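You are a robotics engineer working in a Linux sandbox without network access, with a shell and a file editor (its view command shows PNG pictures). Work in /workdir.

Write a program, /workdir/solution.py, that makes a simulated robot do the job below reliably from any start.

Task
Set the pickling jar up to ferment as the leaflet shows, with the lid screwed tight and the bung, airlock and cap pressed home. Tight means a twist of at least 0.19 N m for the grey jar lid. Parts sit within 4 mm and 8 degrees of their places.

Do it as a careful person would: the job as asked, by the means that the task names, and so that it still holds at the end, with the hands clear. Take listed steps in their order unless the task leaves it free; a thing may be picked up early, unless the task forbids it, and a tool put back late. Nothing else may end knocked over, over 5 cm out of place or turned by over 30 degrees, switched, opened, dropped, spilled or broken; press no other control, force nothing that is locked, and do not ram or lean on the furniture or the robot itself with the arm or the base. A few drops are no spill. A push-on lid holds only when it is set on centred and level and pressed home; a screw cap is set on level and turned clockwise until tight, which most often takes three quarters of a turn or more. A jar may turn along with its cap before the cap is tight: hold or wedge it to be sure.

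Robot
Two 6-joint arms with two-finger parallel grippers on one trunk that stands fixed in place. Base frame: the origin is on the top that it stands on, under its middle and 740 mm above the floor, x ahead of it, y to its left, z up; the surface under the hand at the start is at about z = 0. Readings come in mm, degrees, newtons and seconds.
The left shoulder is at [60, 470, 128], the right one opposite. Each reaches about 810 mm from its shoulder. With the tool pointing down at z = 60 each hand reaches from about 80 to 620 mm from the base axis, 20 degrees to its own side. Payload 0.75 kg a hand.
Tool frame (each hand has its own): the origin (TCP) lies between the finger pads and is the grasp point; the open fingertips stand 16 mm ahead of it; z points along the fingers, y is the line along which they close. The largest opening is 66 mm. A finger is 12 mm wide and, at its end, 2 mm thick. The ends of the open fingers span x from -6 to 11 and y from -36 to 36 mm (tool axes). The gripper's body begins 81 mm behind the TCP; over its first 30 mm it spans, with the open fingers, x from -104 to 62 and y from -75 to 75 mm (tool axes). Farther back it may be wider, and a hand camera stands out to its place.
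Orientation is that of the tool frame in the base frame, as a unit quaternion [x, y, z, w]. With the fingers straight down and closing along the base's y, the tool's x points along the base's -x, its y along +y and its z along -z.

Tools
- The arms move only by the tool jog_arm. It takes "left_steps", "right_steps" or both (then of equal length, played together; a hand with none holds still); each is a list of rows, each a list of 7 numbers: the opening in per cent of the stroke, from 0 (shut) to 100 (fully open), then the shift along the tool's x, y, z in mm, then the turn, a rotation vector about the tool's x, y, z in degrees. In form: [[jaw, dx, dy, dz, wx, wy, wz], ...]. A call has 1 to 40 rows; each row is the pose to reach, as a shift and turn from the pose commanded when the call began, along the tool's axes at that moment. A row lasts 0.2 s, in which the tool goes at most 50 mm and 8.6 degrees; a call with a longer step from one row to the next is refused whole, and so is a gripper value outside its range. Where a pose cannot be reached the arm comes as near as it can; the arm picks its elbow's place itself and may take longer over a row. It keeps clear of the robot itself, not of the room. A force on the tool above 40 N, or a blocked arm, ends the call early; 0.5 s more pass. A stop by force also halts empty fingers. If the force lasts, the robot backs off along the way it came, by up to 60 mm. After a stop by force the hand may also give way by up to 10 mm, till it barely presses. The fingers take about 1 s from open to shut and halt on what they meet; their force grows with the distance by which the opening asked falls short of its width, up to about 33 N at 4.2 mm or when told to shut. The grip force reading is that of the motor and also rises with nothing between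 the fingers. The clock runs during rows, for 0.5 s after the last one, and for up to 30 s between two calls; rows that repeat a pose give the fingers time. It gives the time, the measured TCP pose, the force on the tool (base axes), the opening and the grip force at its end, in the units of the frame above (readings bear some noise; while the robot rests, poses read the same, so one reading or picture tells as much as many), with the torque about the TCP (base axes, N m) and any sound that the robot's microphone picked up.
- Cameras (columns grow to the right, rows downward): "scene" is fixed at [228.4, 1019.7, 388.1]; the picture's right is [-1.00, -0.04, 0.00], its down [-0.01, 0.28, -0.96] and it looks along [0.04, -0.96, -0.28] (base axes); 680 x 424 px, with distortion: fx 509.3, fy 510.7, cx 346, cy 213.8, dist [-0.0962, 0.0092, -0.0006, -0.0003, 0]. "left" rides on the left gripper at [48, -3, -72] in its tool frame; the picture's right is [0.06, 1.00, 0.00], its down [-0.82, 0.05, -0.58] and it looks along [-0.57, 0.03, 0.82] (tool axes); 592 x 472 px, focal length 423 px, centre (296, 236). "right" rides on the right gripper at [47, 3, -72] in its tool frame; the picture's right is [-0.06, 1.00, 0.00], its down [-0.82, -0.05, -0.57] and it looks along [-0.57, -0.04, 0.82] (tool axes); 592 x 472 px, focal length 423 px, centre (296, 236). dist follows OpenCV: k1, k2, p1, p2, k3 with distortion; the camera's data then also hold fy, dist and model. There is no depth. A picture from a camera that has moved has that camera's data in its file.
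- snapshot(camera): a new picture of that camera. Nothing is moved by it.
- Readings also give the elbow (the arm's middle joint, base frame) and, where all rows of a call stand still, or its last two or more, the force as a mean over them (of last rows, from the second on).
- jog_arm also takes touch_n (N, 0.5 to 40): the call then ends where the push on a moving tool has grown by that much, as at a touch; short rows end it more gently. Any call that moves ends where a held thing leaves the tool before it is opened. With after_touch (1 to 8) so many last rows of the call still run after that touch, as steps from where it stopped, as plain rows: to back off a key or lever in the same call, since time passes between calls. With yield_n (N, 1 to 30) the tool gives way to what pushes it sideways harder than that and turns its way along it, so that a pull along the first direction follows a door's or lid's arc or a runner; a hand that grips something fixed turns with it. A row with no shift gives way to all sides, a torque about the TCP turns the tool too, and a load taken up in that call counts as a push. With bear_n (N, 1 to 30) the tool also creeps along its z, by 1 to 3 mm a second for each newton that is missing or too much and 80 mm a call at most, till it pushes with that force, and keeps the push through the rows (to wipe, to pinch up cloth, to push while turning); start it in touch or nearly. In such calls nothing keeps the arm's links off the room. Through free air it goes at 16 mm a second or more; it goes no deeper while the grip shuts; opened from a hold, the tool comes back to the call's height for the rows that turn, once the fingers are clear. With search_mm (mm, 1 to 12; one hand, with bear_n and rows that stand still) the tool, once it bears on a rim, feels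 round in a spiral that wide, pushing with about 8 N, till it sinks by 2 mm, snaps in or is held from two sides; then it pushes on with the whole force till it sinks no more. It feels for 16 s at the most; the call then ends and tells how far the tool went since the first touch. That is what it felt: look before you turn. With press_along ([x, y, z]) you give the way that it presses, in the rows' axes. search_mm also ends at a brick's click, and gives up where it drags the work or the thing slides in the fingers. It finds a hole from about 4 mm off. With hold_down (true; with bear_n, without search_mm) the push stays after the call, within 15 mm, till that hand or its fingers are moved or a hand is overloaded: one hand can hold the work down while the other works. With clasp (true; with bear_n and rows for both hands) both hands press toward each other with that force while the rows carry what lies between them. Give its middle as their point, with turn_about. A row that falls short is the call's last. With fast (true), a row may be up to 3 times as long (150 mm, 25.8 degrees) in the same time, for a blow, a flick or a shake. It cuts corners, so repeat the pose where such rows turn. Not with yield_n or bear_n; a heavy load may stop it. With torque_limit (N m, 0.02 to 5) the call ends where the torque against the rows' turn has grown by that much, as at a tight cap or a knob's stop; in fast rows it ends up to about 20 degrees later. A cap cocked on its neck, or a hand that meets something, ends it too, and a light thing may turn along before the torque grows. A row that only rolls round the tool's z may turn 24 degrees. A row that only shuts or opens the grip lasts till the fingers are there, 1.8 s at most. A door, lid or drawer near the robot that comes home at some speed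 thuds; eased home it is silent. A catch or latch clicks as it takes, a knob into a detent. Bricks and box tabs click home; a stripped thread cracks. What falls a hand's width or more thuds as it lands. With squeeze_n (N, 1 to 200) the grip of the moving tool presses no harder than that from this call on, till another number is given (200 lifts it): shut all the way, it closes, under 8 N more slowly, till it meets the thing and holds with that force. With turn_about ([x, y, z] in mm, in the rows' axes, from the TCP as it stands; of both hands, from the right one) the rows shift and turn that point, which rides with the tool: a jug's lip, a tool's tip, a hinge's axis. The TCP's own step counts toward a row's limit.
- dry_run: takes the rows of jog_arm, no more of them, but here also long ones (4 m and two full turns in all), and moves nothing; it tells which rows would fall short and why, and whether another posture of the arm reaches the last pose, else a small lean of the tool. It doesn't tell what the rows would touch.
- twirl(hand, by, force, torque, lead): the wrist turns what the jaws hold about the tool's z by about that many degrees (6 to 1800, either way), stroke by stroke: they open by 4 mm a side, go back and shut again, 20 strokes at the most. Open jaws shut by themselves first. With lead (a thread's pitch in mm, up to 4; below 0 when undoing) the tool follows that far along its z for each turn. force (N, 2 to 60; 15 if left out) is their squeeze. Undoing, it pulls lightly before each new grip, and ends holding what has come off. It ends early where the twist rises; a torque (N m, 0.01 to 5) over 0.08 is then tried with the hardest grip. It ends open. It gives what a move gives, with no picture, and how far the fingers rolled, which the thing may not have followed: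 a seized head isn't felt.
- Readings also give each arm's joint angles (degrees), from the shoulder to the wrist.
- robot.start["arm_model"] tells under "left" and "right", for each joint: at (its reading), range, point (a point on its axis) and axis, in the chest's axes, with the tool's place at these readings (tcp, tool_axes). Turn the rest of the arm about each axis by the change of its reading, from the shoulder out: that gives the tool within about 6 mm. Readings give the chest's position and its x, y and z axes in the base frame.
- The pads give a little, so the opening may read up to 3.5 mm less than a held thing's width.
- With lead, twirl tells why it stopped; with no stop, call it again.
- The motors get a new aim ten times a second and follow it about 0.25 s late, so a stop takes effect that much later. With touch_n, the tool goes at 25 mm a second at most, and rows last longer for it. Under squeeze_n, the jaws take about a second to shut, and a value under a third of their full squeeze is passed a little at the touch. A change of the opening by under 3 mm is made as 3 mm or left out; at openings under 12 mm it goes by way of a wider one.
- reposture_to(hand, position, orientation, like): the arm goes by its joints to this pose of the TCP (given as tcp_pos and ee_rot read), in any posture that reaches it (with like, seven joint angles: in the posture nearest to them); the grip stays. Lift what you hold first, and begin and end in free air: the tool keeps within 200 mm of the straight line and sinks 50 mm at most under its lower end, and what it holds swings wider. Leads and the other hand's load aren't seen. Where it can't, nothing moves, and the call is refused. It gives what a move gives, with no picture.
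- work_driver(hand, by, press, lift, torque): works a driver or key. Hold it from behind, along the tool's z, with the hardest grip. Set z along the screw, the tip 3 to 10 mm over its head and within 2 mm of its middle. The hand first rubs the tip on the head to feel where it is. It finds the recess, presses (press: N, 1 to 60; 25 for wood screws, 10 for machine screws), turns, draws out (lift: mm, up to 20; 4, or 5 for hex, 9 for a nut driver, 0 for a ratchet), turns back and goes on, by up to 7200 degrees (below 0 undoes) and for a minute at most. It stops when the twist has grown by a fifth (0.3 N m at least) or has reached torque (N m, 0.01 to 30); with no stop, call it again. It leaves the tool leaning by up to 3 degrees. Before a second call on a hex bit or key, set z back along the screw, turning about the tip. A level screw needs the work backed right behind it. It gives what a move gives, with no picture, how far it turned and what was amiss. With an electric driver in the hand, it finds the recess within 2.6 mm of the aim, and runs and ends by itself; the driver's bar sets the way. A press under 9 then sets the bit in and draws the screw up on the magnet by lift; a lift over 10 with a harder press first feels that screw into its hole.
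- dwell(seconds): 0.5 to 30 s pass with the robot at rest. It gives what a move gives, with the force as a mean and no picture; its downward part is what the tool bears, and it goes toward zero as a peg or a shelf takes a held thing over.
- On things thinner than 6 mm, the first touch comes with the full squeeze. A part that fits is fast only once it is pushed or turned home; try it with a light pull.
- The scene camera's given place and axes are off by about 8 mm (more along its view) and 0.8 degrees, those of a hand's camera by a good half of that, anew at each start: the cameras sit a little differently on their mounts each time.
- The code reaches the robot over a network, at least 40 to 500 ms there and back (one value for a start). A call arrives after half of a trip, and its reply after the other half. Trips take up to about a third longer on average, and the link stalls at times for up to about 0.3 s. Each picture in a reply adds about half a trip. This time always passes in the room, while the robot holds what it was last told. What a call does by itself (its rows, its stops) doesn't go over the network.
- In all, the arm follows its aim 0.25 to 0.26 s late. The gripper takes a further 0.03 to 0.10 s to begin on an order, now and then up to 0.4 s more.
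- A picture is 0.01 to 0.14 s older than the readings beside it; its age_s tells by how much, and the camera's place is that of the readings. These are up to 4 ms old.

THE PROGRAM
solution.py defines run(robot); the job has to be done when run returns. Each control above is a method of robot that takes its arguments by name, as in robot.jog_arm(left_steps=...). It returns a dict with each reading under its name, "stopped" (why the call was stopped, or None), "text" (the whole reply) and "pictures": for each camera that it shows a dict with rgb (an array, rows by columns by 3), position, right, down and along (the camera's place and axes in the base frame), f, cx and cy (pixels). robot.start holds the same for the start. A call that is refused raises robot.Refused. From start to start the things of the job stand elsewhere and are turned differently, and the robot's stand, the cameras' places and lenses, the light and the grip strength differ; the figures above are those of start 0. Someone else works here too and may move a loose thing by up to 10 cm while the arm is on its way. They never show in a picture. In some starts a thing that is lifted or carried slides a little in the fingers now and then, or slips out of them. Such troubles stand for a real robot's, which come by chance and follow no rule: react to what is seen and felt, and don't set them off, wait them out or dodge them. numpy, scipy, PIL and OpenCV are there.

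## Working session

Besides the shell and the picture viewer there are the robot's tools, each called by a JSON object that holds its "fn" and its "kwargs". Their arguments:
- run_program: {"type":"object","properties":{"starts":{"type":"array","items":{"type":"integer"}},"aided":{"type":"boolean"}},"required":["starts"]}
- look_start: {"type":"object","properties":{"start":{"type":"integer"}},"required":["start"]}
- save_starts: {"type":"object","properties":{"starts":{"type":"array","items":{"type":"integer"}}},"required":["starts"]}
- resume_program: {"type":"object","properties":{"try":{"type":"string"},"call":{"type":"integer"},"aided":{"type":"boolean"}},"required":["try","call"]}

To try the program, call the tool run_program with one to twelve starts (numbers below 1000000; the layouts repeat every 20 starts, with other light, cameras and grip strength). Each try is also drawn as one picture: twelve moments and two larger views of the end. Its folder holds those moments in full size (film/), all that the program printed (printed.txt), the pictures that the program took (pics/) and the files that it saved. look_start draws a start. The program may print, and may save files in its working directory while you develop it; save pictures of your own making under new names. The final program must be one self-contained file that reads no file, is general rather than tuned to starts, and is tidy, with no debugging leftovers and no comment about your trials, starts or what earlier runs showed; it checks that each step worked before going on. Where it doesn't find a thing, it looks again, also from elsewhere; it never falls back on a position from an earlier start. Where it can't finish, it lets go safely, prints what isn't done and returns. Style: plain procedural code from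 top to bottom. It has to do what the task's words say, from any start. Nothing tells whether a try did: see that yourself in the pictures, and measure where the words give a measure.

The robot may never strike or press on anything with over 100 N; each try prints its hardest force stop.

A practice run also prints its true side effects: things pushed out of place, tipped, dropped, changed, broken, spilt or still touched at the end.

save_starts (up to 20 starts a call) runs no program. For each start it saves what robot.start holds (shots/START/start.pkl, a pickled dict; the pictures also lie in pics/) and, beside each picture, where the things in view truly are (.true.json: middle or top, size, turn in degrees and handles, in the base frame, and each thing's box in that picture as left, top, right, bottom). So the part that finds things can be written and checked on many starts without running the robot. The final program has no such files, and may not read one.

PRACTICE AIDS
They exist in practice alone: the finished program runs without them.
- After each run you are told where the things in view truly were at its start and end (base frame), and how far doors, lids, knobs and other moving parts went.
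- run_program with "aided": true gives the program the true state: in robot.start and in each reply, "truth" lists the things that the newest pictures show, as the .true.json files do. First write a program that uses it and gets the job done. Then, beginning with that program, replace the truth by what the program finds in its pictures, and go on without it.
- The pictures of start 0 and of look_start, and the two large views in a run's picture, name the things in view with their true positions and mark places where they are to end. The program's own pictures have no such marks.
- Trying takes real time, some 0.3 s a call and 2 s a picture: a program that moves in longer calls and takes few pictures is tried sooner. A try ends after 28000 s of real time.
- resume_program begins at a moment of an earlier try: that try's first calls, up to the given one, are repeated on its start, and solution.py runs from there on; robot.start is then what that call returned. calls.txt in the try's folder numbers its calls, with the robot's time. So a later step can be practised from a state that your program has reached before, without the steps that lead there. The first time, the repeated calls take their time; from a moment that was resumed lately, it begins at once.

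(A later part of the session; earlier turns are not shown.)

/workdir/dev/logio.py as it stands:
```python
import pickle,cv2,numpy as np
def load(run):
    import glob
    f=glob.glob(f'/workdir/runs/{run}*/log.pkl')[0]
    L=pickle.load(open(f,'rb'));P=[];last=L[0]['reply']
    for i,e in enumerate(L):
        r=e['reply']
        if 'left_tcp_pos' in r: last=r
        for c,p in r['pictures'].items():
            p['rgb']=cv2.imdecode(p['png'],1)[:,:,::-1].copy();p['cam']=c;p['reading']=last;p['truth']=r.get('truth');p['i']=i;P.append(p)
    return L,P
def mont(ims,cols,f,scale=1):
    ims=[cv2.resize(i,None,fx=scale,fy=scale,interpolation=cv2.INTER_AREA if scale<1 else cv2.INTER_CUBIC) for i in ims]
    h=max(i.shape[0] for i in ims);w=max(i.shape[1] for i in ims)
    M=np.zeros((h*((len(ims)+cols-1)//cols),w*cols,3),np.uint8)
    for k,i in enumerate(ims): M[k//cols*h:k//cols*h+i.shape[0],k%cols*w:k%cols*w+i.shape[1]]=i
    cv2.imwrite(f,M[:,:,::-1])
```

```bash
cd /workdir; cat src/e_motion.py src/f_looking.py
```

```text
# -------------------------------------------------------------------- motion

# The joints are soft and have friction: each stops short of its aim by a lag that
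# depends on the way it came, and gives way to a load by its stiffness (N m per degree).
TYPICAL_LAG = np.array([0.16, 0.8, 0.42, 0.15, 0.25, 0.2])
STIFFNESS = np.radians([43, 265, 227, 10.4, 37, 10.4])
FULL_OPENING = 66.0

link = {}       # the robot and its latest reply
sounds = []     # what the microphone has picked up
aim = {}        # hand -> the joint angles that it was last told
jaw = {}        # hand -> the opening that it was last told, in mm
lag = {}        # hand -> the lag of each joint going down and going up


class Trouble(Exception):
    """A step did not go as it should."""


def call(control, **arguments):
    try:
        reply = getattr(link["robot"], control)(**arguments)
    except link["robot"].Refused as refusal:
        raise Trouble(f"the robot refused ({refusal})") from None
    sounds.append(str(reply.get("heard", "")))
    return reply


def heard(sound):
    return any(sound in noise for noise in sounds)


def joints(hand):
    """The arm's joint readings, refined by the finer reading of the TCP's place."""
    reply, mirror = link["reply"], -SIDE[hand]
    q = np.array(reply[hand + "_joint angles"])[[0, 1, 3, 4, 5, 6]] * [mirror, 1, 1, mirror, 1, mirror]
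    fine = nominal_joints(hand, np.array(reply[hand + "_tcp_pos"]), nominal_pose(hand, q)[1])
    return fine if abs(fine - q).max() < 0.5 else q


def opening(hand):
    return link["reply"][hand + "_opening"]


def load(hand):
    """How hard the hand pushes down; friction alone makes up to about 4 N of it."""
    return link["reply"][hand + "_contact_force"][2]


def take_aim(hand):
    """Give the arm a known aim where it stands, since rows count from the last aim."""
    q, mirror = joints(hand), -SIDE[hand]
    place, frame = nominal_pose(hand, q)
    like = np.insert(q * [mirror, 1, 1, mirror, 1, mirror], 2, 0)
    aim[hand] = q
    try:
        link["reply"] = call("reposture_to", hand=hand, position=place.tolist(), like=like.tolist(),
                             orientation=Rotation.from_matrix(frame).as_quat().tolist())
    except Trouble:
        pass


def strides(hand, path):
    """How far the tool shifts and turns from each posture of a path to the next."""
    places, frames = nominal_pose(hand, path)
    return size(np.diff(places, axis=0)), size(rotation_vector(np.swapaxes(frames[:-1], 1, 2) @ frames[1:]))


def resample(path, marks, places):
    return np.array([np.interp(marks, places, column) for column in np.transpose(path)]).T


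def send(aims, **options):
    """Play rows of joint aims, for one hand or both; tells why the robot stopped, if it did."""
    count, done = max(len(path) for path in aims.values()), 0
    aims = {hand: np.vstack([aim[hand], *path, *[path[-1]] * (count - len(path))]) for hand, path in aims.items()}
    pieces = np.max([np.divide(strides(hand, path), [[45], [8]]) for hand, path in aims.items()], (0, 1)) // 1 + 1
    marks = np.cumsum(np.repeat(1 / pieces, pieces.astype(int)))
    aims = {hand: resample(path, marks, np.arange(count + 1)) for hand, path in aims.items()}
    while done < len(marks):
        rows, length = {}, 40
        for hand, path in aims.items():
            origin, axes = nominal_pose(hand, aim[hand])
            places, frames = nominal_pose(hand, path[done:done + 40])
            turns = rotation_vector(axes.T @ frames)
            rows[hand] = np.c_[np.full(len(turns), 100 * jaw[hand] / FULL_OPENING), (places - origin) @ axes, turns]
            length = min(length, np.argmax(np.r_[size(turns) > 160, True]))
        link["reply"] = call("jog_arm", **{hand + "_steps": rows[hand][:length].tolist() for hand in rows}, **options)
        stopped, done = link["reply"]["stopped"], done + length
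        for hand, path in aims.items():
            aim[hand] = path[done - 1]
            if stopped:
                take_aim(hand)
        if stopped:
            return stopped


def paced(hand, corners, pace):
    """Rows along a joint-space polyline, easing in and out; pace 1 is the travelling speed."""
    fine = np.vstack([corners[0]] + [np.linspace(a, b, 21)[1:] for a, b in zip(corners, corners[1:])])
    shifts, turns = strides(hand, fine)
    effort = np.max([shifts / 32, turns / 6.8, abs(np.diff(fine, axis=0)).max(1) / 9], 0)
    effort = np.r_[0, np.cumsum(effort / pace + 1e-9)]
    count = int(np.ceil(effort[-1] + 1.5)) if effort[-1] > 0.5 else 1
    steps = np.minimum(np.minimum(np.arange(1, count + 1), np.arange(count, 0, -1)), 2)
    return resample(fine, np.cumsum(steps) / steps.sum() * effort[-1], effort)


def leading(hand, path):
    """Aims that lead each joint along the path by its lag."""
    last = joints(hand)
    lead, aims = np.clip(aim[hand] - last, -2 * TYPICAL_LAG, 2 * TYPICAL_LAG), []
    for q in path:
        moving = abs(q - last) > 0.03
        wanted = np.where(q > last, np.maximum(lead, lag[hand][1]), np.minimum(lead, lag[hand][0]))
        lead, last = np.where(moving, wanted, lead), np.where(moving, q, last)
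        aims.append(q + lead)
    return np.array(aims)


def follow(paths, pace=1.0):
    """Move one hand or both through free air along joint-space corners."""
    before = {hand: joints(hand) for hand in paths}
    rows = {hand: paced(hand, [before[hand], *corners], pace) for hand, corners in paths.items()}
    stopped = send({hand: leading(hand, path) for hand, path in rows.items()})
    if stopped:
        raise Trouble(f"the move was stopped ({stopped})")
    for hand, path in rows.items():
        q = joints(hand)
        last = q - np.vstack([before[hand], path])[-min(3, len(path) + 1)]
        slack = np.clip(aim[hand] - q, -2 * TYPICAL_LAG, 2 * TYPICAL_LAG)
        for way, moved in enumerate((last < -0.15, last > 0.15)):
            lag[hand][way, moved] += 0.4 * (slack - lag[hand][way])[moved]


def jacobian(hand, q, point):
    """How a point in the tool frame shifts (mm) and how the tool turns for a degree of each joint."""
    points, frames = chain(hand, true_joints(q, errors[hand]))
    tip = points[-1] + frames[-1] @ point
    axes = np.array([frames[j][:, JOINT_AXIS[j]] for j in range(6)])
    return np.vstack([np.radians(np.cross(axes, tip - np.array(points[:6]))).T, axes.T])


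def trim(hand, goal, point, tolerance, tries=4):
    """Nudge the joints, the freer ones first, till the point is at its goal.

    tolerance is what may remain across (mm), in height (mm) and in angle.
    """
    scale = np.repeat(tolerance, [2, 1, 3])[:, None] * np.array([[1], [1], [1], [1], [1], [3]])
    for _ in range(tries):
        q = joints(hand)
        slopes = jacobian(hand, q, point) / scale
        miss = slopes @ (goal - q)
        if max(size(miss[:2]), abs(miss[2]), size(miss[3:])) < 1:
            return
        free = np.ones(6, bool)
        for _ in range(2):
            used = slopes * free
            step = np.linalg.solve(used.T @ used + np.diag(TYPICAL_LAG * 3), used.T @ miss)
            free &= abs(step) > 0.12 * TYPICAL_LAG + 0.02
        follow({hand: [q + step * free]})


def line(hand, start, goal):
    """Joint-space corners that keep the tool on a straight line."""
    (a, first), (b, second) = tool_pose(hand, start), tool_pose(hand, goal)
    turn = rotation_vector(second @ first.T)
    shares = np.linspace(0, 1, int(size(b - a) / 15) + 2)[1:-1]
    return [joints_for(hand, a + (b - a) * t, rotation(turn * t) @ first) for t in shares] + [goal]


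def raised(hand, q, height, inward):
    """The posture q with the hand lifted to a height and drawn toward the shoulder."""
    place, frame = nominal_pose(hand, q)
    place = place + unit((SHOULDER[hand] - place) * [1, 1, 0]) * inward + UP * max(height - place[2], 0)
    lifted = nominal_joints(hand, place, frame, LONGEST_SPAN - 8)
    return np.clip(lifted + 360 * np.round((q - lifted) / 360), JOINT_LOW, JOINT_HIGH)


def route(hand, goal):
    """Corners of a short way to the goal that keeps clear of everything."""
    start, other = joints(hand), joints(OTHER[hand])

    def gaps(q):
        return clearance(hand, q, max(opening(hand), jaw[hand]), held.get(hand), other=other)

    ends = gaps(np.array([start, goal]))
    low = min(nominal_pose(hand, q)[0][2] for q in (start, goal))
    ways = [[goal]] + [[raised(hand, start, low + rise, first), raised(hand, goal, low + rise, second), goal]
                       for first, second in ((0, 0), (0, 70), (70, 0), (70, 70), (150, 150))
                       for rise in range(0, 281, 40)]
    ways.sort(key=lambda way: len(paced(hand, [start, *way], 1.0)))
    best, best_way = -np.inf, None
    for way in ways:
        path = paced(hand, [start, *way], 0.5)
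        places = nominal_pose(hand, path)[0]
        wanted = np.minimum(ends[0] - 3 + 0.3 * size(places - places[0]), ends[1] - 3 + 0.3 * size(places - places[-1]))
        spare = np.min(gaps(path) - np.minimum(wanted, 28))
        if spare > 0:
            return way
        if spare > best:
            best, best_way = spare, way
    if best < -14:
        raise Trouble("there is no clear way")
    return best_way


def travel(hand, goal):
    if abs(goal - joints(hand)).max() > 1.5:
        follow({hand: route(hand, goal)})


def slide(hand, goal, pace=0.5):
    follow({hand: line(hand, joints(hand), goal)}, pace)


def lift(hand, rise):
    q = joints(hand)
    slide(hand, raised(hand, q, nominal_pose(hand, q)[0][2] + rise, 0))


def set_jaw(hand, width, **options):
    jaw[hand] = float(np.clip(width, 0, FULL_OPENING))
    send({hand: [aim[hand]] * 2}, **options)


def relax(hand):
    """Take all strain out of the arm."""
    send({hand: [(aim[hand] + joints(hand)) / 2, joints(hand)]})


def lower(hand, posture, heights):
    """Go down through the heights until the hand bears on something; tells whether it does.

    posture gives the joint angles for a height.
    """
    for height in heights:
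        path = paced(hand, [joints(hand), *line(hand, joints(hand), posture(height))], 0.13)
        stopped = send({hand: leading(hand, path)}, touch_n=16)
        note('    lower', height, 'miss', tool_pose(hand, joints(hand))[0] - tool_pose(hand, posture(height))[0], 'F', load(hand), stopped)  #DEV
        if stopped or load(hand) > 7:
            return True
    return False


def bear(hand, path, point, force):
    """Follow a path of postures while a point of the tool pushes down with this force."""
    motion = path[-1] - path[0]
    lead = np.where(motion > 0.15, lag[hand][1], np.where(motion < -0.15, lag[hand][0], 0))
    torques = [jacobian(hand, q, point)[:3].T @ (-force * UP) for q in path[1:]]
    return send({hand: path[1:] + lead + np.degrees(torques) / 1000 / STIFFNESS})


# ------------------------------------------------------------------- looking

# Views that cover the table, for the left hand: x, y, yaw, tilt.  The right hand mirrors them.
SURVEY = [(320, 200, -175, -15), (265, 185, -110, 0), (365, 175, -65, 5), (235, 335, -5, -10), (200, 270, 20, -5),
          (305, 170, 110, -15)]
SECOND_SURVEY = [(250, 330, 150, -10), (340, 330, -20, -15), (330, 160, -10, 12), (340, 150, -120, 5),
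                 (190, 190, -60, -12), (230, 170, -150, -15)]
YAWS = np.arange(-180, 180, 15.0)

fitted = []     # names of the parts that are on the jar, from the bottom up


def survey_posture(hand, view):
    x, y, yaw, tilt = view
    return joints_for(hand, np.array([x, y * SIDE[hand], 290.0]), tool_frame(yaw * SIDE[hand], tilt))


def rest_posture(hand):
    """Out of the other arm's way, with the jar in view."""
    place = np.array([290.0, 430.0 * SIDE[hand], 300.0])
    way = (things["jar"]["at"] if "jar" in things else np.array([300.0, 0.0, 0.0])) - place
    tilt = np.clip(angle_between(way - 130 * UP, -UP) - 28, 0, 25)
    return joints_for(hand, place, tool_frame(bearing(way), tilt))


def make_room(hand):
    """Take the other arm out of this one's way."""
    travel(OTHER[hand], rest_posture(OTHER[hand]))


def best_view(hands, point, distance, yaw, tilt=0):
    """The hand and the posture that show a point, as nearly from this yaw and tilt as is easy."""
    tilts, yaws = np.meshgrid(np.arange(-20, 61, 10.0), YAWS)
    frames, views = tool_frame(yaws.ravel(), tilts.ravel()), []
    for hand in hands:
        eye = mount[hand] + distance * CAMERA_TURN[hand] @ unit(np.array([0, -0.15, 1]))
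        q = joints_for(hand, point - frames @ eye, frames)
        cost = strain(hand, q) + (angle_between(heading(yaws), heading(yaw)) / 40).ravel() ** 2
        cost += ((tilts.ravel() - tilt) / 30) ** 2 + np.where(clearance(hand, q, FULL_OPENING) > 18, 0, np.inf)
        views.append((cost.min(), hand, q[cost.argmin()]))
    cost, hand, q = min(views, key=lambda view: view[0])
    if not np.isfinite(cost):
        raise Trouble("no hand can look there")
    return hand, q


def snapshot(hand):
    return call("snapshot", camera=hand)["pictures"][hand]["rgb"]


def in_view(picture, thing):
    camera = camera_of(picture)
    depth = ((thing["at"] - camera[0]) @ camera[1])[2]
    reach = FOCAL * RADIUS[thing["kind"]] / max(depth, 1)
    return 40 < depth < 900 and np.all(abs(project(camera, thing["at"]) - CENTRE) < CENTRE + 0.5 * reach)


def unobstructed(picture, thing, others):
    """The picture with everything masked that stands in front of the thing."""
    camera, clear = camera_of(picture), picture["clear"].copy()
    way = thing["at"] - camera[0]
    for other in others:
        offset = other["at"] - camera[0]
        if 0 < offset @ unit(way) < size(way) and size(np.cross(offset, unit(way))) < 130:
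            clear *= 1 - cv2.dilate(silhouette(other, camera), np.ones((5, 5), np.uint8))
    return clear


def measure_grip(picture):
    """Measure how the held part lies in the hand, where it may have slid."""
    hand, q = picture["hand"], picture["q"]
    part = in_world(hand, q, held[hand])
    frame = tool_pose(hand, q)[1]
    fit = fit_outline(picture, part, (), play=(1.5, 1.5, 1), lean=2)
    for sink, lean in ((0, 0), (4, 0), (8, 0), (-4, 0), (0, 10), (0, -10), (4, 20), (4, -20)):
        if fit["support"] < 0.7:
            guess = dict(part, at=part["at"] - sink * UP, axis=rotation(lean * frame[:, 1]) @ part["axis"])
            tried = fit_outline(picture, guess, (), play=(3, 3, 3), lean=4, reaches=(12, 8, 5, 3, 2, 1.5))
            fit = tried if tried["support"] > fit["support"] + 0.05 else fit
    if fit["support"] > 0.45:
        held[hand] = in_tool(hand, q, fit)
    return fit


def look(hand):
    """Take a picture and bring all that it shows up to date; it lists the things that were seen."""
    picture = new_picture(hand, joints(hand), opening(hand), snapshot(hand))
    picture["seen"] = {}
    if hand in held:
        picture["part"] = measure_grip(picture)
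    carried = [in_world(h, joints(h), part) for h, part in held.items()]
    for name, thing in things.items():
        if name == "block" or not in_view(picture, thing):
            continue
        see_through = ("block", "airlock") if name == "float" else ("block",)
        others = [other for other in things.values() if other is not thing and other["kind"] not in see_through]
        if name not in fitted:
            fit = examine(picture, thing, 12, others + carried)
        elif size(thing["at"] - camera_of(picture)[0]) < 330:
            fit = dict(fit_outline(picture, thing, others + carried, play=(2, 2, 4)), score=0.6)
        else:
            continue
        picture.setdefault("fits", {})[name] = fit  #DEV
        if fit["shown"] > 0.25 and fit["support"] > 0.55 and fit["score"] + fit["support"] > 1.1:
            picture["seen"][name] = fit
            record(picture, fit, thing)
    adjust()
    return picture


def look_from(hand, q):
    make_room(hand)
    jaw[hand] = FULL_OPENING
    travel(hand, q)
    return look(hand)


def survey():
    """Look over the table with both hands, and find the parts."""
    shots = [(hand, joints(hand), link["reply"]["pictures"][hand]["rgb"]) for hand in HANDS]
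    for hand in HANDS:
        take_aim(hand)
    for views in (SURVEY, SECOND_SURVEY):
        for view in views:
            follow({hand: [survey_posture(hand, view)] for hand in HANDS})
            shots += [(hand, joints(hand), snapshot(hand)) for hand in HANDS]
        for hand in HANDS:
            measure_mount(hand, [rgb for own, _, rgb in shots if own == hand], opening(hand))
        map_table([new_picture(hand, q, opening(hand), rgb) for hand, q, rgb in shots])
        if all(name in things for names in NAMES.values() for name in names if name != "block"):
            break
    follow({hand: [rest_posture(hand)] for hand in HANDS})


def spot_part(picture, name):
    """Put a part on the map if the picture shows it on the table."""
    kind = KIND[name]
    for fit in search(picture, kind, fallen=kind != "jar"):
        twins = [things[twin] for twin in NAMES[kind] if twin in things and twin != name]
        if all(size(fit["at"] - twin["at"]) > 30 for twin in twins):
            things[name] = settle_on_table(fit)
            record(picture, fit, things[name])
            adjust()
            return True
    return False


def find_again(name, near):
    """Search for a part: around a point first, then all over the table."""
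    near = near * [1, 1, 0]
    outward = bearing(near - SHOULDER["left" if near[1] > 0 else "right"])
    views = [best_view(HANDS, near, 400, outward + turn, -10) for turn in (0, 100, -100)]
    views += [(hand, survey_posture(hand, view)) for views in (SURVEY, SECOND_SURVEY) for hand in HANDS for view in views]
    things.pop(name, None)
    for hand, q in views:
        if spot_part(look_from(hand, q), name):
            note('found', name, things[name]['at'], things[name]['axis'])  #DEV
            return
    raise Trouble(f"the {name} is nowhere to be seen")
```

```bash
cd /workdir; cat src/g_planning.py src/h_handling.py
```

```text
# ------------------------------------------------------------------ planning

# Each kind's grips: their heights above the part's base, their depth in the fingers, their width.
GRIP = {"plate": ([20], 10, 12.8), "weight": ([10], 10, 47.6), "lid": ([37], 7, 43.8), "collar": ([10.5], 10, 57.4),
        "bung": ([20.5], 10, 29.7), "airlock": ([52, 33], 8, 36), "float": ([30], 10.5, 21.8),
        "cap": ([10.5], 10, 43.6)}
TILTS = np.arange(-135, 136, 5.0)
STAND_OFF = 65

setbacks = []   # hands and postures with which the present step has failed


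def lying(thing):
    return abs(thing["axis"][2]) < 0.5


def base_of(thing):
    return thing["at"] - thing["axis"] * TALL[thing["kind"]] / 2


def grip_pose(thing, height, depth, yaw, tilt):
    """The tool's pose for a grip; yaw and tilt count from the part's own axis."""
    axis = thing["axis"]
    frame = spin(2, bearing(axis) * lying(thing)) @ spin(1, angle_between(UP, axis)) @ tool_frame(yaw, tilt)
    return base_of(thing) + np.multiply.outer(height, axis) - depth * frame[..., 2], frame


def grip_costs(hand, thing, grip, skip, rise=None):
    """What each height and tilt (rows) and each yaw (columns) costs at a thing, and the postures.

    The hand comes along its fingers, or, with rise, from that far straight above.
    """
    heights, depth, width = grip
    height, tilt, yaw = (g.reshape(-1, len(YAWS)) for g in np.meshgrid(heights, TILTS, YAWS, indexing="ij"))
    place, frame = grip_pose(thing, height, depth, yaw, tilt)
    away = -STAND_OFF * frame[..., 2] if rise is None else rise * UP
    near, far = joints_for(hand, place, frame), joints_for(hand, place + away, frame)
    width = min(width + (11 if rise is None else 5), FULL_OPENING)
    lowest = place[..., 2] + 16 * frame[..., 2, 2] - 5 * abs(frame[..., 2, 0]) - (width / 2 + 2) * abs(frame[..., 2, 1])
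    steep = frame[..., 2, 2] < (0.01 if thing["kind"] == "airlock" and not lying(thing) else -0.7)
    cost = strain(hand, near) + 0.5 * strain(hand, far) + 20 * frame[..., 2, 1] ** 2 + (height != heights[0])
    cost += sum(3 * (abs(near - q).max(-1) < 35) for own, q in setbacks if own == hand)
    usable = np.isfinite(cost) & steep & (lowest > 1) & (abs(near - far).max(-1) < 45)
    if usable.any():
        gap = np.minimum(*(clearance(hand, q[usable], width, skip=skip) for q in (near, far)))
        room = 16 if rise is None else np.clip(gap.max(), 4, 16)
        cost[usable] += np.where(gap > -5, 4 * np.maximum(1 - gap / room, 0) ** 2, np.inf)
    return np.where(usable, cost, np.inf), near


def best_grip(kind, starts, ends):
    """The cheapest hand, grip and yaws, given each hand's costs where the part is and where it goes."""
    heights, tilts = (g.ravel() for g in np.meshgrid(GRIP[kind][0], TILTS, indexing="ij"))
    lean = abs(abs(tilts) - 60) / 30 if kind == "airlock" else tilts ** 2 / 400
    plans = []
    for hand in HANDS:
        (first, pick), (second, put) = starts[hand], ends[hand]
        roll = abs(pick[:, :, None, 5] - put[:, None, :, 5]) + abs(pick[:, :, None, 5] - joints(hand)[5]) / 2
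        total = first[:, :, None] + second[:, None, :] + lean[:, None, None] + roll / 400
        k, i, j = np.unravel_index(total.argmin(), total.shape)
        plans.append({"hand": hand, "height": heights[k], "tilt": tilts[k], "pick": YAWS[i], "put": YAWS[j],
                      "cost": total[k, i, j]})
    return min(plans, key=lambda plan: plan["cost"])


def free_spots(thing, skip=()):
    """Places on the table where a part could be set down, in the poses in which it can rest."""
    kind = thing["kind"]
    grid = np.array([[x, y, 0.0] for x in range(140, 501, 40) for y in range(-320, 321, 40)])
    room = room_gap(grid + 10 * UP, skip) - max(RADIUS[kind], TALL[kind] / 2)
    spots = []
    for i in np.argsort(-np.minimum(room, 70) + abs(grid[:, 1]) / 20):
        if room[i] > 25 and all(size(grid[i] - spot) > 75 for spot in spots):
            spots.append(grid[i])
    poses = resting_poses(kind, False)[::3]
    return [new_thing(kind, spot + height * UP, axis) for spot in spots[:16] for axis, height in poses]


def plan_move(name, goal, rise):
    """How to take a part to its goal: directly, or first to a spot from where that goes better."""
    thing = things[name]
    kind = thing["kind"]
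    starts = {hand: grip_costs(hand, thing, GRIP[kind], [name]) for hand in HANDS}
    ends = {hand: grip_costs(hand, goal, GRIP[kind], [name] + fitted[-1:], rise) for hand in HANDS}
    best = dict(best_grip(kind, starts, ends), spot=None)
    for spot in free_spots(thing, [name]) if best["cost"] > 4.5 else ():
        there = {hand: grip_costs(hand, spot, GRIP[kind], [name]) for hand in HANDS}
        first = best_grip(kind, starts, there)
        cost = 3.5 + 0.7 * first["cost"] + best_grip(kind, there, ends)["cost"]
        if cost < best["cost"]:
            best = dict(first, spot=spot, cost=cost)
    if not np.isfinite(best["cost"]):
        raise Trouble(f"no hand can take the {name} to its place")
    return best


def plan_touch(name, grip):
    """The hand, yaw and tilt with which a part on the jar is best reached from above."""
    costs = np.array([grip_costs(hand, things[name], grip, [name], 40)[0] for hand in HANDS]) + TILTS[:, None] ** 2 / 200
    for k, hand in enumerate(HANDS):
        costs[k] += angle_between(heading(YAWS), -tool_pose(hand, joints(hand))[1][:, 0]) / 400
    k, i, j = np.unravel_index(costs.argmin(), costs.shape)
    if not np.isfinite(costs.min()):
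        raise Trouble(f"no hand can reach the {name}")
    return HANDS[k], YAWS[j], TILTS[i]


def plan_strokes():
    """The hand and the tilt that turn the lid best, with the first and the last yaw of a stroke."""
    (height,), depth, _ = GRIP["lid"]
    yaws, plans = np.arange(360, -360, -4.0), []
    for hand in HANDS:
        for tilt in np.arange(-45, 46, 5.0):
            q = joints_for(hand, *grip_pose(things["lid"], height, depth, yaws, tilt))
            cost = strain(hand, q) + np.where(clearance(hand, q, FULL_OPENING, skip=["lid"]) > 3, 0, np.inf)
            ends = np.flatnonzero(np.r_[True, (cost[1:] > 3) | (abs(np.diff(q, axis=0)).max(1) > 20), True])
            k = np.argmax(np.diff(ends))
            first, last = ends[k] + 1, ends[k + 1] - 1
            if last - first > 8:
                price = cost[first:last].mean() + abs(tilt) / 4 + 100 / (last - first)
                plans.append((price, hand, tilt, yaws[first], yaws[last]))
    if not plans:
        raise Trouble("no hand can turn the lid")
    return min(plans)[1:]


# ------------------------------------------------------------------ handling

def holds(hand):
    """Whether the fingers stand as wide as the part that they should hold."""
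    return -7 < opening(hand) - GRIP[held[hand]["kind"]][2] < 4


def check_grip(hand):
    if not holds(hand):
        raise Trouble("the part is not in the fingers")


def confirm(hand, name):
    """Look at a part on the table from close by; it has to be where the map has it."""
    thing = things[name]
    before, picture = thing["at"], look(hand)
    fit = picture["seen"].get(name)
    if fit is None or size(np.cross(fit["at"] - before, unit(before - camera_of(picture)[0]))) > 9:
        raise Trouble(f"the {name} is not where it was")
    if name == "airlock" and lying(thing):
        turned = examine(picture, dict(thing, at=fit["at"] + 18 * fit["axis"], axis=-fit["axis"]), 12)
        note('   turned', merit(turned), merit(fit), turned['support'], fit['support'])  #DEV
        if turned["support"] > fit["support"] + 0.03:
            raise Trouble("the airlock lies the other way round")
    if lying(thing):
        thing["axis"] = unit(fit["axis"] * [1, 1, 0])


def pick_up(name, plan):
    hand, kind = plan["hand"], KIND[name]
    _, depth, width = GRIP[kind]

    def posture(back):
        return joints_for(hand, *grip_pose(things[name], plan["height"], depth + back, plan["pick"], plan["tilt"]))

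    make_room(hand)
    jaw[hand] = FULL_OPENING
    travel(hand, posture(STAND_OFF))
    confirm(hand, name)
    widths = np.minimum(width + np.array([30, 20, 11]), FULL_OPENING)
    jaw[hand] = float(max(widths, key=lambda w: min(clearance(hand, posture(0), w, skip=[name]), 10)))
    slide(hand, posture(26), 0.6)
    confirm(hand, name)
    slide(hand, posture(0), 0.3)
    trim(hand, posture(0), np.array([0, 0, depth]), (1.0, 1.0, 1.0))
    set_jaw(hand, 0, squeeze_n=14 if kind == "bung" else 200)
    part = in_tool(hand, joints(hand), things.pop(name))
    held[hand] = dict(part, name=name, at=part["at"] * [1, 0, 1], axis=unit(part["axis"] * [1, 0, 1]))
    note('gripped', name, opening(hand), part['at'], part['axis'])  #DEV
    check_grip(hand)
    lift(hand, 45)
    check_grip(hand)


def holding_posture(hand, base, axis, frame):
    """The posture, near the given tool frame, that puts the held part's base and axis there."""
    part = held[hand]
    frame = swing(frame @ part["axis"], axis) @ frame
    return joints_for(hand, base - frame @ base_of(part), frame)


def let_go(hand):
    """Open the fingers and take them up and away; tells where the part was left."""
    if load(hand) > 5:
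        relax(hand)
    part = in_world(hand, joints(hand), held.pop(hand))
    set_jaw(hand, GRIP[part["kind"]][2] + (9 if part["kind"] == "weight" else 18))
    lift(hand, 70)
    jaw[hand] = FULL_OPENING
    return part


def set_down(hand, spot, frame):
    """Leave the held part at a spot on the table."""
    def posture(height):
        return holding_posture(hand, base_of(spot) + height * UP, spot["axis"], frame)

    travel(hand, posture(35))
    check_grip(hand)
    look(hand)
    lower(hand, posture, (3, 0, -2))
    part = let_go(hand)
    things[part["name"]] = new_thing(spot["kind"], [*part["at"][:2], spot["at"][2]], spot["axis"])


def put_aside(hand):
    """Set the held part down at the nearest easy spot."""
    part, q, options = held[hand], joints(hand), []
    for spot in free_spots(part):
        for yaw in YAWS:
            frame = spin(2, yaw) @ tool_pose(hand, q)[1]
            if angle_between(frame @ part["axis"], spot["axis"]) < 60:
                goal = holding_posture(hand, base_of(spot), spot["axis"], frame)
                cost = strain(hand, goal) + size(goal - q) / 100 - 3 * tool_pose(hand, goal)[1][2, 2] ** 9
                options.append((cost, goal, spot, frame))
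    for cost, goal, spot, frame in sorted(options, key=lambda option: option[0]):
        if np.isfinite(cost) and clearance(hand, goal, FULL_OPENING) > 5:
            return set_down(hand, spot, frame)
    raise Trouble(f"there is no room to set the {part['name']} down")
```

```bash
cd /workdir; cat src/i_job.py src/z_dev.py
```

```text
# ------------------------------------------------------------------- the job

# The leaflet's steps: what each part is centred on, and the height of its base where it
# enters, where the fingers leave it and where it ends.
STEPS = {
    "plate": ("jar", 126, 88, 88),
    "first weight": ("plate", 124, 104, 92),
    "second weight": ("plate", 124, 107, 107),
    "lid": ("jar", 126, 116, 110),
    "collar": ("lid", 160, 130, 130),
    "bung": ("lid", 160, 149, 148),
    "airlock": ("bung", 172, 156, 155),
    "float": ("airlock", 229, 208, 191.5),
    "cap": ("airlock", 229, 219, 217.7),
}
DROPPED_IN = ("first weight", "float")
HIDE_THE_JAR = ("plate", "lid", "airlock")

# Where the fingertips press a part home: above its base, ahead of the TCP, and how far apart.
PRESS = {"bung": ([24], 16, 19), "airlock": ([67], 16, 0), "cap": ([16.3], 16, 0)}
THREAD_PITCH = 4.0
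TIGHT = 0.38    # N m at the wrist: twice what is asked, since friction is part of the reading


def on_jar(name, height):
    """The part as it stands on the jar with its base at this height."""
    kind = KIND[name]
    return new_thing(kind, [*things[STEPS[name][0]]["at"][:2], height + TALL[kind] / 2], UP, 0.8)


def study_jar(hand, yaw, tilt):
    """Look at the jar from two sides, so that this hand knows just where it is."""
    jar = things["jar"]
    target, distance = (things[fitted[-1]]["at"], 190) if "lid" in fitted else (jar["at"] - 35 * UP, 290)
    seen = set()
    for turn in (55, -55):
        seen |= set(look_from(*best_view([hand], target, distance, yaw + turn, tilt))["seen"])
    if not seen & {"jar", *fitted}:
        before = jar["at"]
        stack = {name: things.pop(name) for name in fitted}
        try:
            find_again("jar", before)
        finally:
            shift = things.setdefault("jar", jar)["at"] - before
            things.update({name: dict(part, at=part["at"] + shift * [1, 1, 0]) for name, part in stack.items()})
        raise Trouble("the jar was not where it had been")


def put_on_jar(name, plan, watched):
    """Bring the held part into its place.  watched is the jar as the other hand saw it before."""
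    hand, frame = plan["hand"], tool_frame(plan["put"], plan["tilt"])
    _, entry, release, _ = STEPS[name]

    def posture(height):
        return holding_posture(hand, base_of(on_jar(name, height)) + nudge, UP, frame)

    nudge = np.zeros(3)
    travel(hand, posture(entry + 25))
    for nudge in (0 * UP, 0 * UP, *2 * heading(np.array([0.0, 180, 90, 270]))):
        check_grip(hand)
        look(hand)
        slide(hand, posture(entry + 6), 0.3)
        check_grip(hand)
        seen = look(hand)["seen"]
        if name in HIDE_THE_JAR and watched:
            jar = look(OTHER[hand])["seen"].get("jar")
            note('   watched', jar and jar['at'] - watched['at'])  #DEV
            if jar is None or size(jar["at"] - watched["at"]) > 15:
                raise Trouble("the jar has moved")
        elif name not in HIDE_THE_JAR and not set(seen) & set(fitted):
            raise Trouble("the jar is not in sight")
        trim(hand, posture(entry + 5), base_of(held[hand]), (0.6, 2.5, 0.8))
        state(hand, 'after trim')  #DEV
        seat = [release] if name in DROPPED_IN else [release + 2, release - 0.5, release - 2.5]
        lower(hand, posture, [entry - 4, *seat])
        check_grip(hand)
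        state(hand, 'down')  #DEV
        if base_of(in_world(hand, joints(hand), held[hand]))[2] < release + 4.5:
            break
        slide(hand, posture(entry + 14), 0.3)
    else:
        raise Trouble(f"the {name} does not go in")
    let_go(hand)
    things[name] = on_jar(name, STEPS[name][3 if name in DROPPED_IN else 2])
    fitted.append(name)


def check_seated(name, hand):
    """See that the topmost part sits where it should, looking from elsewhere if need be."""
    part = things[name]
    for turn in (None, 60, -60):
        yaw = bearing(part["at"] - SHOULDER[hand])
        picture = look(hand) if turn is None else look_from(*best_view([hand], part["at"], 180, yaw + turn, -20))
        fit = picture["seen"].get(name)
        if fit and size((fit["at"] - things[STEPS[name][0]]["at"])[:2]) < 4.5 and abs(fit["at"][2] - part["at"][2]) < 4:
            return
    fitted.remove(name)
    del things[name]
    raise Trouble(f"the {name} does not sit in its place")


def press_home(name):
    """Press on a part with the fingertips until it snaps in."""
    (height,), depth, width = PRESS[name]
    hand, yaw, tilt = plan_touch(name, PRESS[name])
    tip = np.array([4.5 * np.clip(tilt / 10, -1, 1), 0, depth])
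    note('press', hand, yaw, tilt)  #DEV

    def posture(above):
        frame = tool_frame(yaw, tilt)
        return joints_for(hand, base_of(things[name]) + (height + above) * UP - frame @ tip, frame)

    make_room(hand)
    travel(hand, posture(40))
    check_seated(name, hand)
    if heard("snap"):
        return
    travel(hand, posture(40))
    set_jaw(hand, width, squeeze_n=200)
    slide(hand, posture(6), 0.4)
    trim(hand, posture(5), tip, (0.7, 2.5, 1.0))
    if lower(hand, posture, (0, -2, -4, -6)):
        for _ in range(12):
            sunk = tool_pose(hand, joints(hand))[0][2] - tool_pose(hand, posture(0))[0][2]
            stopped = bear(hand, np.array([posture(sunk)] * 3), tip, load(hand) + 10)
            note('    bear', sunk, link['reply'][hand + '_contact_force'], stopped, sounds[-1])  #DEV
            if stopped or heard("snap") or sunk < -14:
                break
        relax(hand)
    lift(hand, 55)
    set_jaw(hand, FULL_OPENING)
    if not heard("snap"):
        raise Trouble(f"the {name} has not snapped in")
    things[name] = on_jar(name, STEPS[name][3])
    check_seated(name, hand)


def screw_down():
    """Turn the lid clockwise, stroke by stroke and pushing down, until it is tight."""
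    (height,), depth, width = GRIP["lid"]
    hand, tilt, first, last = plan_strokes()
    note('screw', hand, tilt, first, last)  #DEV
    centre = np.array([0, 0, depth])

    def posture(yaw, above):
        return joints_for(hand, *grip_pose(things["lid"], height + above, depth, yaw, tilt))

    make_room(hand)
    travel(hand, posture(first, 45))
    check_seated("lid", hand)
    travel(hand, posture(first, 45))
    turned = strained = twist = 0
    while twist < TIGHT and strained < 40:
        if turned > 1100:
            lift(hand, 55)
            raise Trouble("the lid does not get tight")
        slide(hand, posture(first, -turned / 360 * THREAD_PITCH), 0.4)
        trim(hand, posture(first, -turned / 360 * THREAD_PITCH), centre, (0.7, 1.5, 0.7))
        set_jaw(hand, 0, squeeze_n=200)
        yaw = first
        while yaw > last and twist < TIGHT and strained < 40 and abs(opening(hand) - width) < 5:
            step = min(16 if twist < 0.13 else 5, yaw - last)
            sunk = tool_pose(hand, joints(hand))[0][2] - tool_pose(hand, posture(yaw, 0))[0][2]
            turns = np.linspace(0, step, 3)
            bear(hand, posture(yaw - turns, sunk - turns / 360 * THREAD_PITCH), centre, 10 + 25 * max(twist, 0))
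            twist = STIFFNESS[5] * (aim[hand] - joints(hand))[5]
            yaw, turned, strained = yaw - step, turned + step, strained + step if twist > 0.75 * TIGHT else 0
            note('    turn', turned, 'twist', twist, 'sunk', sunk, link['reply'][hand + '_contact_force'], sounds[-1])  #DEV
        relax(hand)
        set_jaw(hand, FULL_OPENING)
        if twist < TIGHT and strained < 40:
            follow({hand: posture(np.linspace(yaw, first, 30), 5 - turned / 360 * THREAD_PITCH)})
    lift(hand, 70)
    things["lid"] = on_jar("lid", STEPS["lid"][3])
    check_seated("lid", hand)


def move_part(name, unsure):
    """Take a part to the jar, or to a spot from where it can be taken there."""
    _, entry, release, _ = STEPS[name]
    plan = plan_move(name, on_jar(name, release), entry - release + 25)
    note('plan', name, *(v if k != 'spot' or v is None else (v['at'], v['axis']) for k, v in plan.items()))  #DEV
    hand, spot = plan["hand"], plan["spot"]
    if spot:
        pick_up(name, plan)
        return set_down(hand, spot, grip_pose(spot, 0, 0, plan["put"], plan["tilt"])[1])
    watched = None
    if name in HIDE_THE_JAR or unsure:
        study_jar(hand, plan["put"], plan["tilt"])
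        watched = look(OTHER[hand])["seen"].get("jar")
    pick_up(name, plan)
    sounds.clear()
    put_on_jar(name, plan, watched)
    if name != "lid" and name not in PRESS:
        check_seated(name, hand)


def free_hands():
    """Put aside what the hands still hold, and lift them clear."""
    for hand in HANDS:
        if hand in held and not holds(hand):
            del held[hand]
        if hand not in held and jaw[hand] < FULL_OPENING:
            set_jaw(hand, opening(hand) + 12)
        if clearance(hand, joints(hand), opening(hand), held.get(hand)) < 25:
            lift(hand, 60)
        if hand in held:
            put_aside(hand)


def fit_part(name):
    """Do one step of the leaflet, starting afresh whenever something goes wrong."""
    setbacks.clear()
    near, unsure = things.get(name, things["jar"])["at"], False
    for _ in range(10):
        try:
            if unsure:
                free_hands()
            if name not in things:
                find_again(name, near)
            if name not in fitted:
                move_part(name, unsure)
            if name == "lid" and name in fitted:
                screw_down()
            if name in PRESS and name in fitted:
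                press_home(name)
            if name in fitted:
                return
        except Trouble as trouble:
            print(f"{name}: {trouble}")
            note('TROUBLE', trouble)  #DEV
            hand = min(HANDS, key=lambda h: -size(joints(h) - rest_posture(h)))
            setbacks.append((hand, joints(hand)))
            unsure = True
            near = things[name]["at"] if name in things else tool_pose(hand, joints(hand))[0]
            if name not in fitted:
                things.pop(name, None)
    raise Trouble(f"the {name} could not be fitted")


def start_up(robot):
    link.update(robot=robot, reply=robot.start)
    for store in (things, sightings, leaflet, held, fitted, sounds, setbacks):
        store.clear()
    for hand in HANDS:
        errors[hand], mount[hand] = np.zeros(len(ERROR_SPREAD)), CAMERA_PLACE[hand]
        aim[hand], jaw[hand], lag[hand] = joints(hand), FULL_OPENING, np.outer([-1, 1], TYPICAL_LAG)


def run(robot):
    start_up(robot)
    todo = list(STEPS)
    try:
        survey()
        if "jar" not in things:
            find_again("jar", np.array([300.0, 0.0, 0.0]))
        while todo:
            fit_part(todo[0])
            report(todo[0])  #DEV
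            todo.pop(0)
    except Trouble as trouble:
        print(f"Stopped, as {trouble}.")
    try:
        free_hands()
        for hand in HANDS:
            make_room(hand)
    except Trouble as trouble:
        print(f"The hands are not back at rest, as {trouble}.")
    print("Not done: " + ", ".join(todo) if todo else "The fermenter is set up.")




# ---- development only
import pickle, copy, time, traceback
np.set_printoptions(precision=1, suppress=True, linewidth=200)
DEV = {'log': [], 'lines': [], 'truth': {}, 'looks': [], 'n': 0, 't0': time.time()}


class Tap:
    def __init__(s, robot):
        s.robot, s.start, s.Refused = robot, robot.start, robot.Refused
        s.add('start', {}, robot.start)

    def add(s, n, k, r):
        e = {a: b for a, b in r.items() if a not in ('pictures', 'text')}
        e['png'] = {c: cv2.imencode('.png', p['rgb'][:, :, ::-1])[1] for c, p in r.get('pictures', {}).items()}
        DEV['log'].append(dict(call=n, args=k, reply=e))
        if r.get('heard') or r.get('stopped'):
            note('   >>', n, r.get('heard'), str(r.get('stopped'))[:110])
        for t in r.get('truth') or []:
            key = t['name'].split()[-1]
            DEV['truth'].setdefault(key, []).append((len(DEV['log']), t))

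    def __getattr__(s, n):
        def f(**k):
            DEV['n'] += 1
            r = getattr(s.robot, n)(**k)
            s.add(n, k, r)
            return r
        return f


def note(*a):
    DEV['lines'].append(f"[{DEV['n']} {link['reply']['clock']:.0f}] " + ' '.join(str(np.round(x, 2)) if isinstance(x, float) else str(x) for x in a))


def state(hand, what):
    r = link['reply']
    part = in_world(hand, joints(hand), held[hand])
    entry = base_of(on_jar(part['name'], STEPS[part['name']][2]))
    note('  ', what, 'base', base_of(part) - entry, 'tilt', np.degrees(part['axis'][:2]), 'F', r.get(hand + '_mean force', r[hand + '_contact_force']), 'Mz', r[hand + '_ft_torque'][2], 'open', opening(hand))


def latest(kind):
    rows = DEV['truth'].get(kind)
    if not rows:
        return []
    return [t for n, t in rows if n == rows[-1][0]]


def report(name):
    jar = latest('jar')
    if not jar:
        note('placed', name, things[name]['at'])
    else:
        c = np.array(jar[0]['centre']) * [1, 1, 0]
        ts = [t for t in latest(things[name]['kind']) if size((np.array(t['centre']) - c)[:2]) < 60]
        note('placed', name, 'mine', things[name]['at'] - things['jar']['at'] * [1, 1, 0], 'true', [((np.array(t['centre']) - c).tolist(), t.get('tilt'), t.get('yaw')) for t in ts], 'jar', jar[0]['centre'], jar[0]['yaw'])


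plain_look, plain_run = look, run


def look(hand):
    before = copy.deepcopy((dict(things), dict(held), dict(errors), dict(mount), list(fitted)))
    p = plain_look(hand)
    DEV['looks'].append(dict(n=DEV['n'], i=len(DEV['log']) - 1, hand=hand, q=p['q'], opening=opening(hand), before=before, fits=p.get('fits', {}), part=p.get('part'), other=joints(OTHER[hand])))
    text = ' '.join(f"{n[:6]}:{f['support']:.2f}/{f['shown']:.1f}{np.round(f['at'] - before[0][n]['at'], 1)}" for n, f in p.get('fits', {}).items() if f['shown'] > 0 and (n in fitted[-2:] or n == 'jar' or size(f['at'] - camera_of(p)[0]) < 190) and n in before[0])
    if hand in held:
        text += f" part {p['part']['support']:.2f} {held[hand]['at']} {np.degrees(held[hand]['axis'][:2])}"
        ts = [t for t in latest(held[hand]['kind']) if t['centre'][2] > 60]
        if ts and latest('jar'):
            w = in_world(hand, p['q'], held[hand])
            text += f" mine {w['at'] - things['jar']['at'] * [1, 1, 0]} true {np.array(max(ts, key=lambda t: t['centre'][2])['centre']) - np.array(latest('jar')[0]['centre']) * [1, 1, 0]} tilt {ts[0].get('tilt')}"
    note('   look', hand[0], text)
    return p


def run(robot):
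    try:
        plain_run(Tap(robot))
    except Exception:
        DEV['lines'].append(traceback.format_exc()[-900:])
        print(DEV['lines'][-1][-300:])
    finally:
        open('notes.txt', 'w').write('\n'.join(DEV['lines']) + '\n')
        pickle.dump(dict(log=DEV['log'], looks=DEV['looks'], sightings=sightings, errors=errors, mount=mount, things=things, leaflet=leaflet, lag=lag), open('dev.pkl', 'wb'))
        print(f"{time.time() - DEV['t0']:.0f}s real, cpu {time.process_time():.0f}")
```

```bash
cd /workdir; ls runs/013_start40; cat runs/013_start40/printed.txt | head -40; grep -v "turn \|lower\|bear" runs/013_start40/notes.txt | cut -c1-260 | sed -n '60,140p'
```

```text
calls.txt
dev.pkl
film
film.png
notes.txt
pics
printed.txt
solution.py
bung: the bung is not where it was
bung: no hand can take the bung to its place
bung: no hand can take the bung to its place
bung: no hand can take the bung to its place
bung: no hand can take the bung to its place
bung: no hand can take the bung to its place
bung: no hand can take the bung to its place
bung: no hand can take the bung to its place
bung: no hand can take the bung to its place
bung: no hand can take the bung to its place
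Stopped, as the bung could not be fitted.
Not done: bung, airlock, float, cap
995s real, cpu 40
[218 329]    down base [0.3 0.4 0. ] tilt [ 0.1 -0.4] F [3.5, -9.7, 7.7] Mz 0.01 open 56.2
[222 334]    look l lid:0.86/0.7[0.  0.2 0. ] collar:0.81/0.5[0.4 0.7 1.9]
[222 334] placed collar mine [  1.1   0.1 138.2] true [([0.0, 0.0, 138.0], 0, 176.0)] jar [194.0, -58.0, 63.0] -124.0
[222 334] plan bung right 20.5 0.0 135.0 -180.0 0.03 None
[225 342]    look r bung:0.89/1.0[ 0.8 -0.2  0.5]
[227 344]    look r 
[227 344] TROUBLE the bung is not where it was
[230 350]    look r 
[230 350] found bung [ 456.4 -259.    14.8] [-0.9 -0.5 -0. ]
[230 350] TROUBLE no hand can take the bung to its place
[232 353]    look r 
[232 353] found bung [ 457.  -259.4   14.8] [-0.9 -0.5 -0. ]
[232 353] TROUBLE no hand can take the bung to its place
[233 353]    look r 
[233 353] found bung [ 455.9 -260.    14.8] [-0.9 -0.5 -0. ]
[233 353] TROUBLE no hand can take the bung to its place
[234 353]    look r 
[234 353] found bung [ 455.  -260.2   14.8] [-0.9 -0.5 -0. ]
[234 353] TROUBLE no hand can take the bung to its place
[235 353]    look r 
[235 353] found bung [ 454.3 -260.8   14.8] [-0.9 -0.5 -0. ]
[235 353] TROUBLE no hand can take the bung to its place
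[236 353]    look r 
[236 353] found bung [ 453.8 -261.2   14.8] [-0.9 -0.4 -0. ]
[236 353] TROUBLE no hand can take the bung to its place
[237 353]    look r 
[237 353] found bung [ 453.3 -261.2   14.8] [-0.9 -0.5 -0. ]
[237 353] TROUBLE no hand can take the bung to its place
[238 353]    look r 
[238 353] found bung [ 452.8 -261.1   14.8] [-0.9 -0.5 -0. ]
[238 353] TROUBLE no hand can take the bung to its place
[239 353]    look r 
[239 353] found bung [ 452.5 -261.3   14.8] [-0.9 -0.5 -0. ]
[239 353] TROUBLE no hand can take the bung to its place
```

```bash
cd /workdir; cat dev/show.py dev/pics.py dev/tr.py dev/lib.py dev/t_plan.py; ls dev
```

```text
exec(open('/workdir/dev/lib.py').read())
run=sys.argv[1];D=pickle.load(open(f'/workdir/runs/{run}/dev.pkl','rb'))
ims=[]
for n in map(int,sys.argv[2:]):
    k=min(D['looks'],key=lambda k:abs(k['n']-n));h=k['hand']
    for a,b in zip((things,held,errors,mount),k['before']): a.clear();a.update(b)
    rgb=cv2.imdecode(D['log'][k['i']]['reply']['png'][h],1)[:,:,::-1]
    p=new_picture(h,k['q'],k['opening'],np.ascontiguousarray(rgb))
    ths=[f for f in k['fits'].values() if f['shown']>0]+([k['part']] if k['part'] else [])
    im=draw(p,ths,1,ths);cv2.putText(im,str(k['n']),(5,20),0,.7,(255,255,0),2);ims.append(im)
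    print(k['n'],{n:(round(f['score'],2),round(f['shown'],2),round(float(f['support']),2)) for n,f in k['fits'].items()})
while len(ims)%3 and len(ims)>3: ims.append(0*ims[0])
cv2.imwrite('/workdir/tmp/show.png',np.vstack([np.hstack(ims[i:i+3]) for i in range(0,len(ims),3)])[:,:,::-1])
import pickle,sys,cv2,numpy as np
D=pickle.load(open(f'/workdir/runs/{sys.argv[1]}/dev.pkl','rb'))
print(D['mount'])
cam,lo,hi=sys.argv[2],int(sys.argv[3]),int(sys.argv[4])
ims=[]
for i,e in enumerate(D['log']):
    if lo<=i<=hi and cam in e['reply'].get('png',{}):
        im=cv2.resize(cv2.imdecode(e['reply']['png'][cam],1),(395,315),interpolation=cv2.INTER_AREA);cv2.putText(im,str(i),(5,20),0,.6,(0,255,255),2);ims.append(im)
while len(ims)%4: ims.append(0*ims[0])
cv2.imwrite('/workdir/tmp/show.png',np.vstack([np.hstack(ims[i:i+4]) for i in range(0,len(ims),4)]))
import pickle,sys
D=pickle.load(open(f'/workdir/runs/{sys.argv[1]}/dev.pkl','rb'))
lo,hi=int(sys.argv[2]),int(sys.argv[3])
last=None
for i,e in enumerate(D['log']):
    if lo<=i<=hi and e['reply'].get('png'):
        row=[(t['name'].split()[-1],t['centre'],t['yaw'],t['tilt'],t['foot_top_z']) for t in e['reply'].get('truth') or [] if t['name'].split()[-1] in sys.argv[4:]]
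        if row!=last: print(i,e['call'],row)
        last=row
import sys,glob,json,pickle,time,os
sys.path.insert(0,'/workdir/dev')
from logio import load,mont
for f in sorted(glob.glob('/workdir/src/[a-y]_*.py')): exec(compile(open(f).read(),f,'exec'),globals())
np.set_printoptions(precision=2,suppress=True,linewidth=200)
def readq(r,h):
    q=np.array(r[h+'_joint angles'])[[0,1,3,4,5,6]]*[-SIDE[h],1,1,-SIDE[h],1,-SIDE[h]]
    return nominal_joints(h,np.array(r[h+'_tcp_pos']),nominal_pose(h,q)[1])
def reset():
    for h in HANDS: errors[h]=np.zeros(len(ERROR_SPREAD));mount[h]=CAMERA_PLACE[h].copy()
    things.clear();sightings.clear();leaflet.clear()
def truth_of(start):
    out={}
    for f in glob.glob(f'/workdir/shots/{start%20}/pics/*.true.json'):
        d=json.load(open(f));d=d if isinstance(d,list) else d.get('things',d)
        for t in d: out[t['name'].split()[-1],tuple(np.round(t['centre'][:2]))]=t
    return list(out.values())
def draw(pic,ths,sc=1,others=()):
    im=cv2.resize(pic['image'].astype(np.uint8),None,fx=sc,fy=sc,interpolation=cv2.INTER_CUBIC);cam=camera_of(pic)
    for c in cv2.findContours(pic['clear'].astype(np.uint8),cv2.RETR_LIST,cv2.CHAIN_APPROX_SIMPLE)[0]: cv2.polylines(im,[(c*sc).astype(np.int32)],True,(90,90,200))
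    for t in ths:
        if t['kind']=='block' or ((t['at']-cam[0])@cam[1])[2]<20: continue
        o,_=outline(t,cam[0]);X=t['at']+o;X=X[~hidden(X,cam[0],[t,*others])]
        for u in project(cam,X): cv2.circle(im,tuple(int(z) for z in np.round((u+.5)*sc-.5)),0 if sc<1.5 else 1,(0,255,255),-1)
    return im
exec(open('/workdir/dev/lib.py').read())
def note(*a): pass
def fake_reply(Q):
    r={}
    for h,q in Q.items():
        m=-SIDE[h];r[h+'_joint angles']=np.insert(q*[m,1,1,m,1,m],2,0);r[h+'_tcp_pos']=nominal_pose(h,q)[0];r[h+'_opening']=66
    return r
for st in map(int,sys.argv[1:]):
    reset();fitted.clear();held.clear()
    for a,b in zip((things,leaflet,errors,mount),pickle.load(open(f'/workdir/tmp/world{st}.pkl','rb'))): a.update(b)
    Q={h:rest_posture(h) for h in HANDS};link['reply']=fake_reply(Q);out=[f"rest{max(strain(h,Q[h]) for h in HANDS):.1f}"];t0=time.time()
    for h in HANDS: jaw[h]=66
    for name,(_,entry,release,end) in STEPS.items():
        for _ in range(3):
            try: plan=plan_move(name,on_jar(name,release),entry-release+25)
            except Trouble: out.append(name+' FAIL');break
            out.append(f"{name[:3]}:{plan['hand'][0]}{plan['tilt']:.0f}{'v' if plan['height']==33 else ''}({plan['cost']:.1f})"+('>' if plan['spot'] else ''))
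            if plan['spot'] is None: break
            things[name]=plan['spot']
        things[name]=on_jar(name,release);fitted.append(name)
        try:
            if name=='lid': h,t,a,b=plan_strokes();out.append(f'[{h[0]}{t:.0f} {a-b:.0f}]')
            if name in PRESS: h,y,t=plan_touch(name,PRESS[name]);out.append(f'[{h[0]}{t:.0f}]')
        except Trouble: out.append('[FAIL]')
        things[name]=on_jar(name,end)
    print(st,' '.join(out),f'{time.time()-t0:.0f}s')
an1.py
an2.py
an3.py
base0.py
col.py
exp1.py
exp2.py
exp3.py
exp4.py
fing.py
fing2.py
fit0.py
fit1.py
fit2.py
kin.py
lib.py
logio.py
pics.py
show.py
t_out.py
t_plan.py
t_survey.py
t_views.py
tr.py
```

```bash
cd /workdir; python3 dev/tr.py 013_start40 220 240 bung; python3 dev/show.py 013_start40 225 227 230
```

```text
222 snapshot [('bung', [367.0, -273.0, 12.0], -130.0, 0, [0.0, 24.0])]
227 snapshot [('bung', [463.0, -253.0, 14.0], -84.0, 79, [-8.0, 37.0])]
230 snapshot [('bung', [461.0, -256.0, 14.0], -64.0, 90, [-6.0, 33.0])]
225 {'bung': (0.91, np.float64(1.0), 0.89), 'airlock': (0.96, np.float64(0.24), 1.0), 'cap': (0.96, np.float64(1.0), 0.98)}
227 {'bung': (0.0, 0.0, 0.0), 'cap': (0.97, np.float64(0.8), 0.99)}
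230 {'airlock': (0.0, 0.0, 0.0), 'float': (0.0, 0.0, 0.0), 'cap': (0.97, np.float64(1.0), 0.95)}
```

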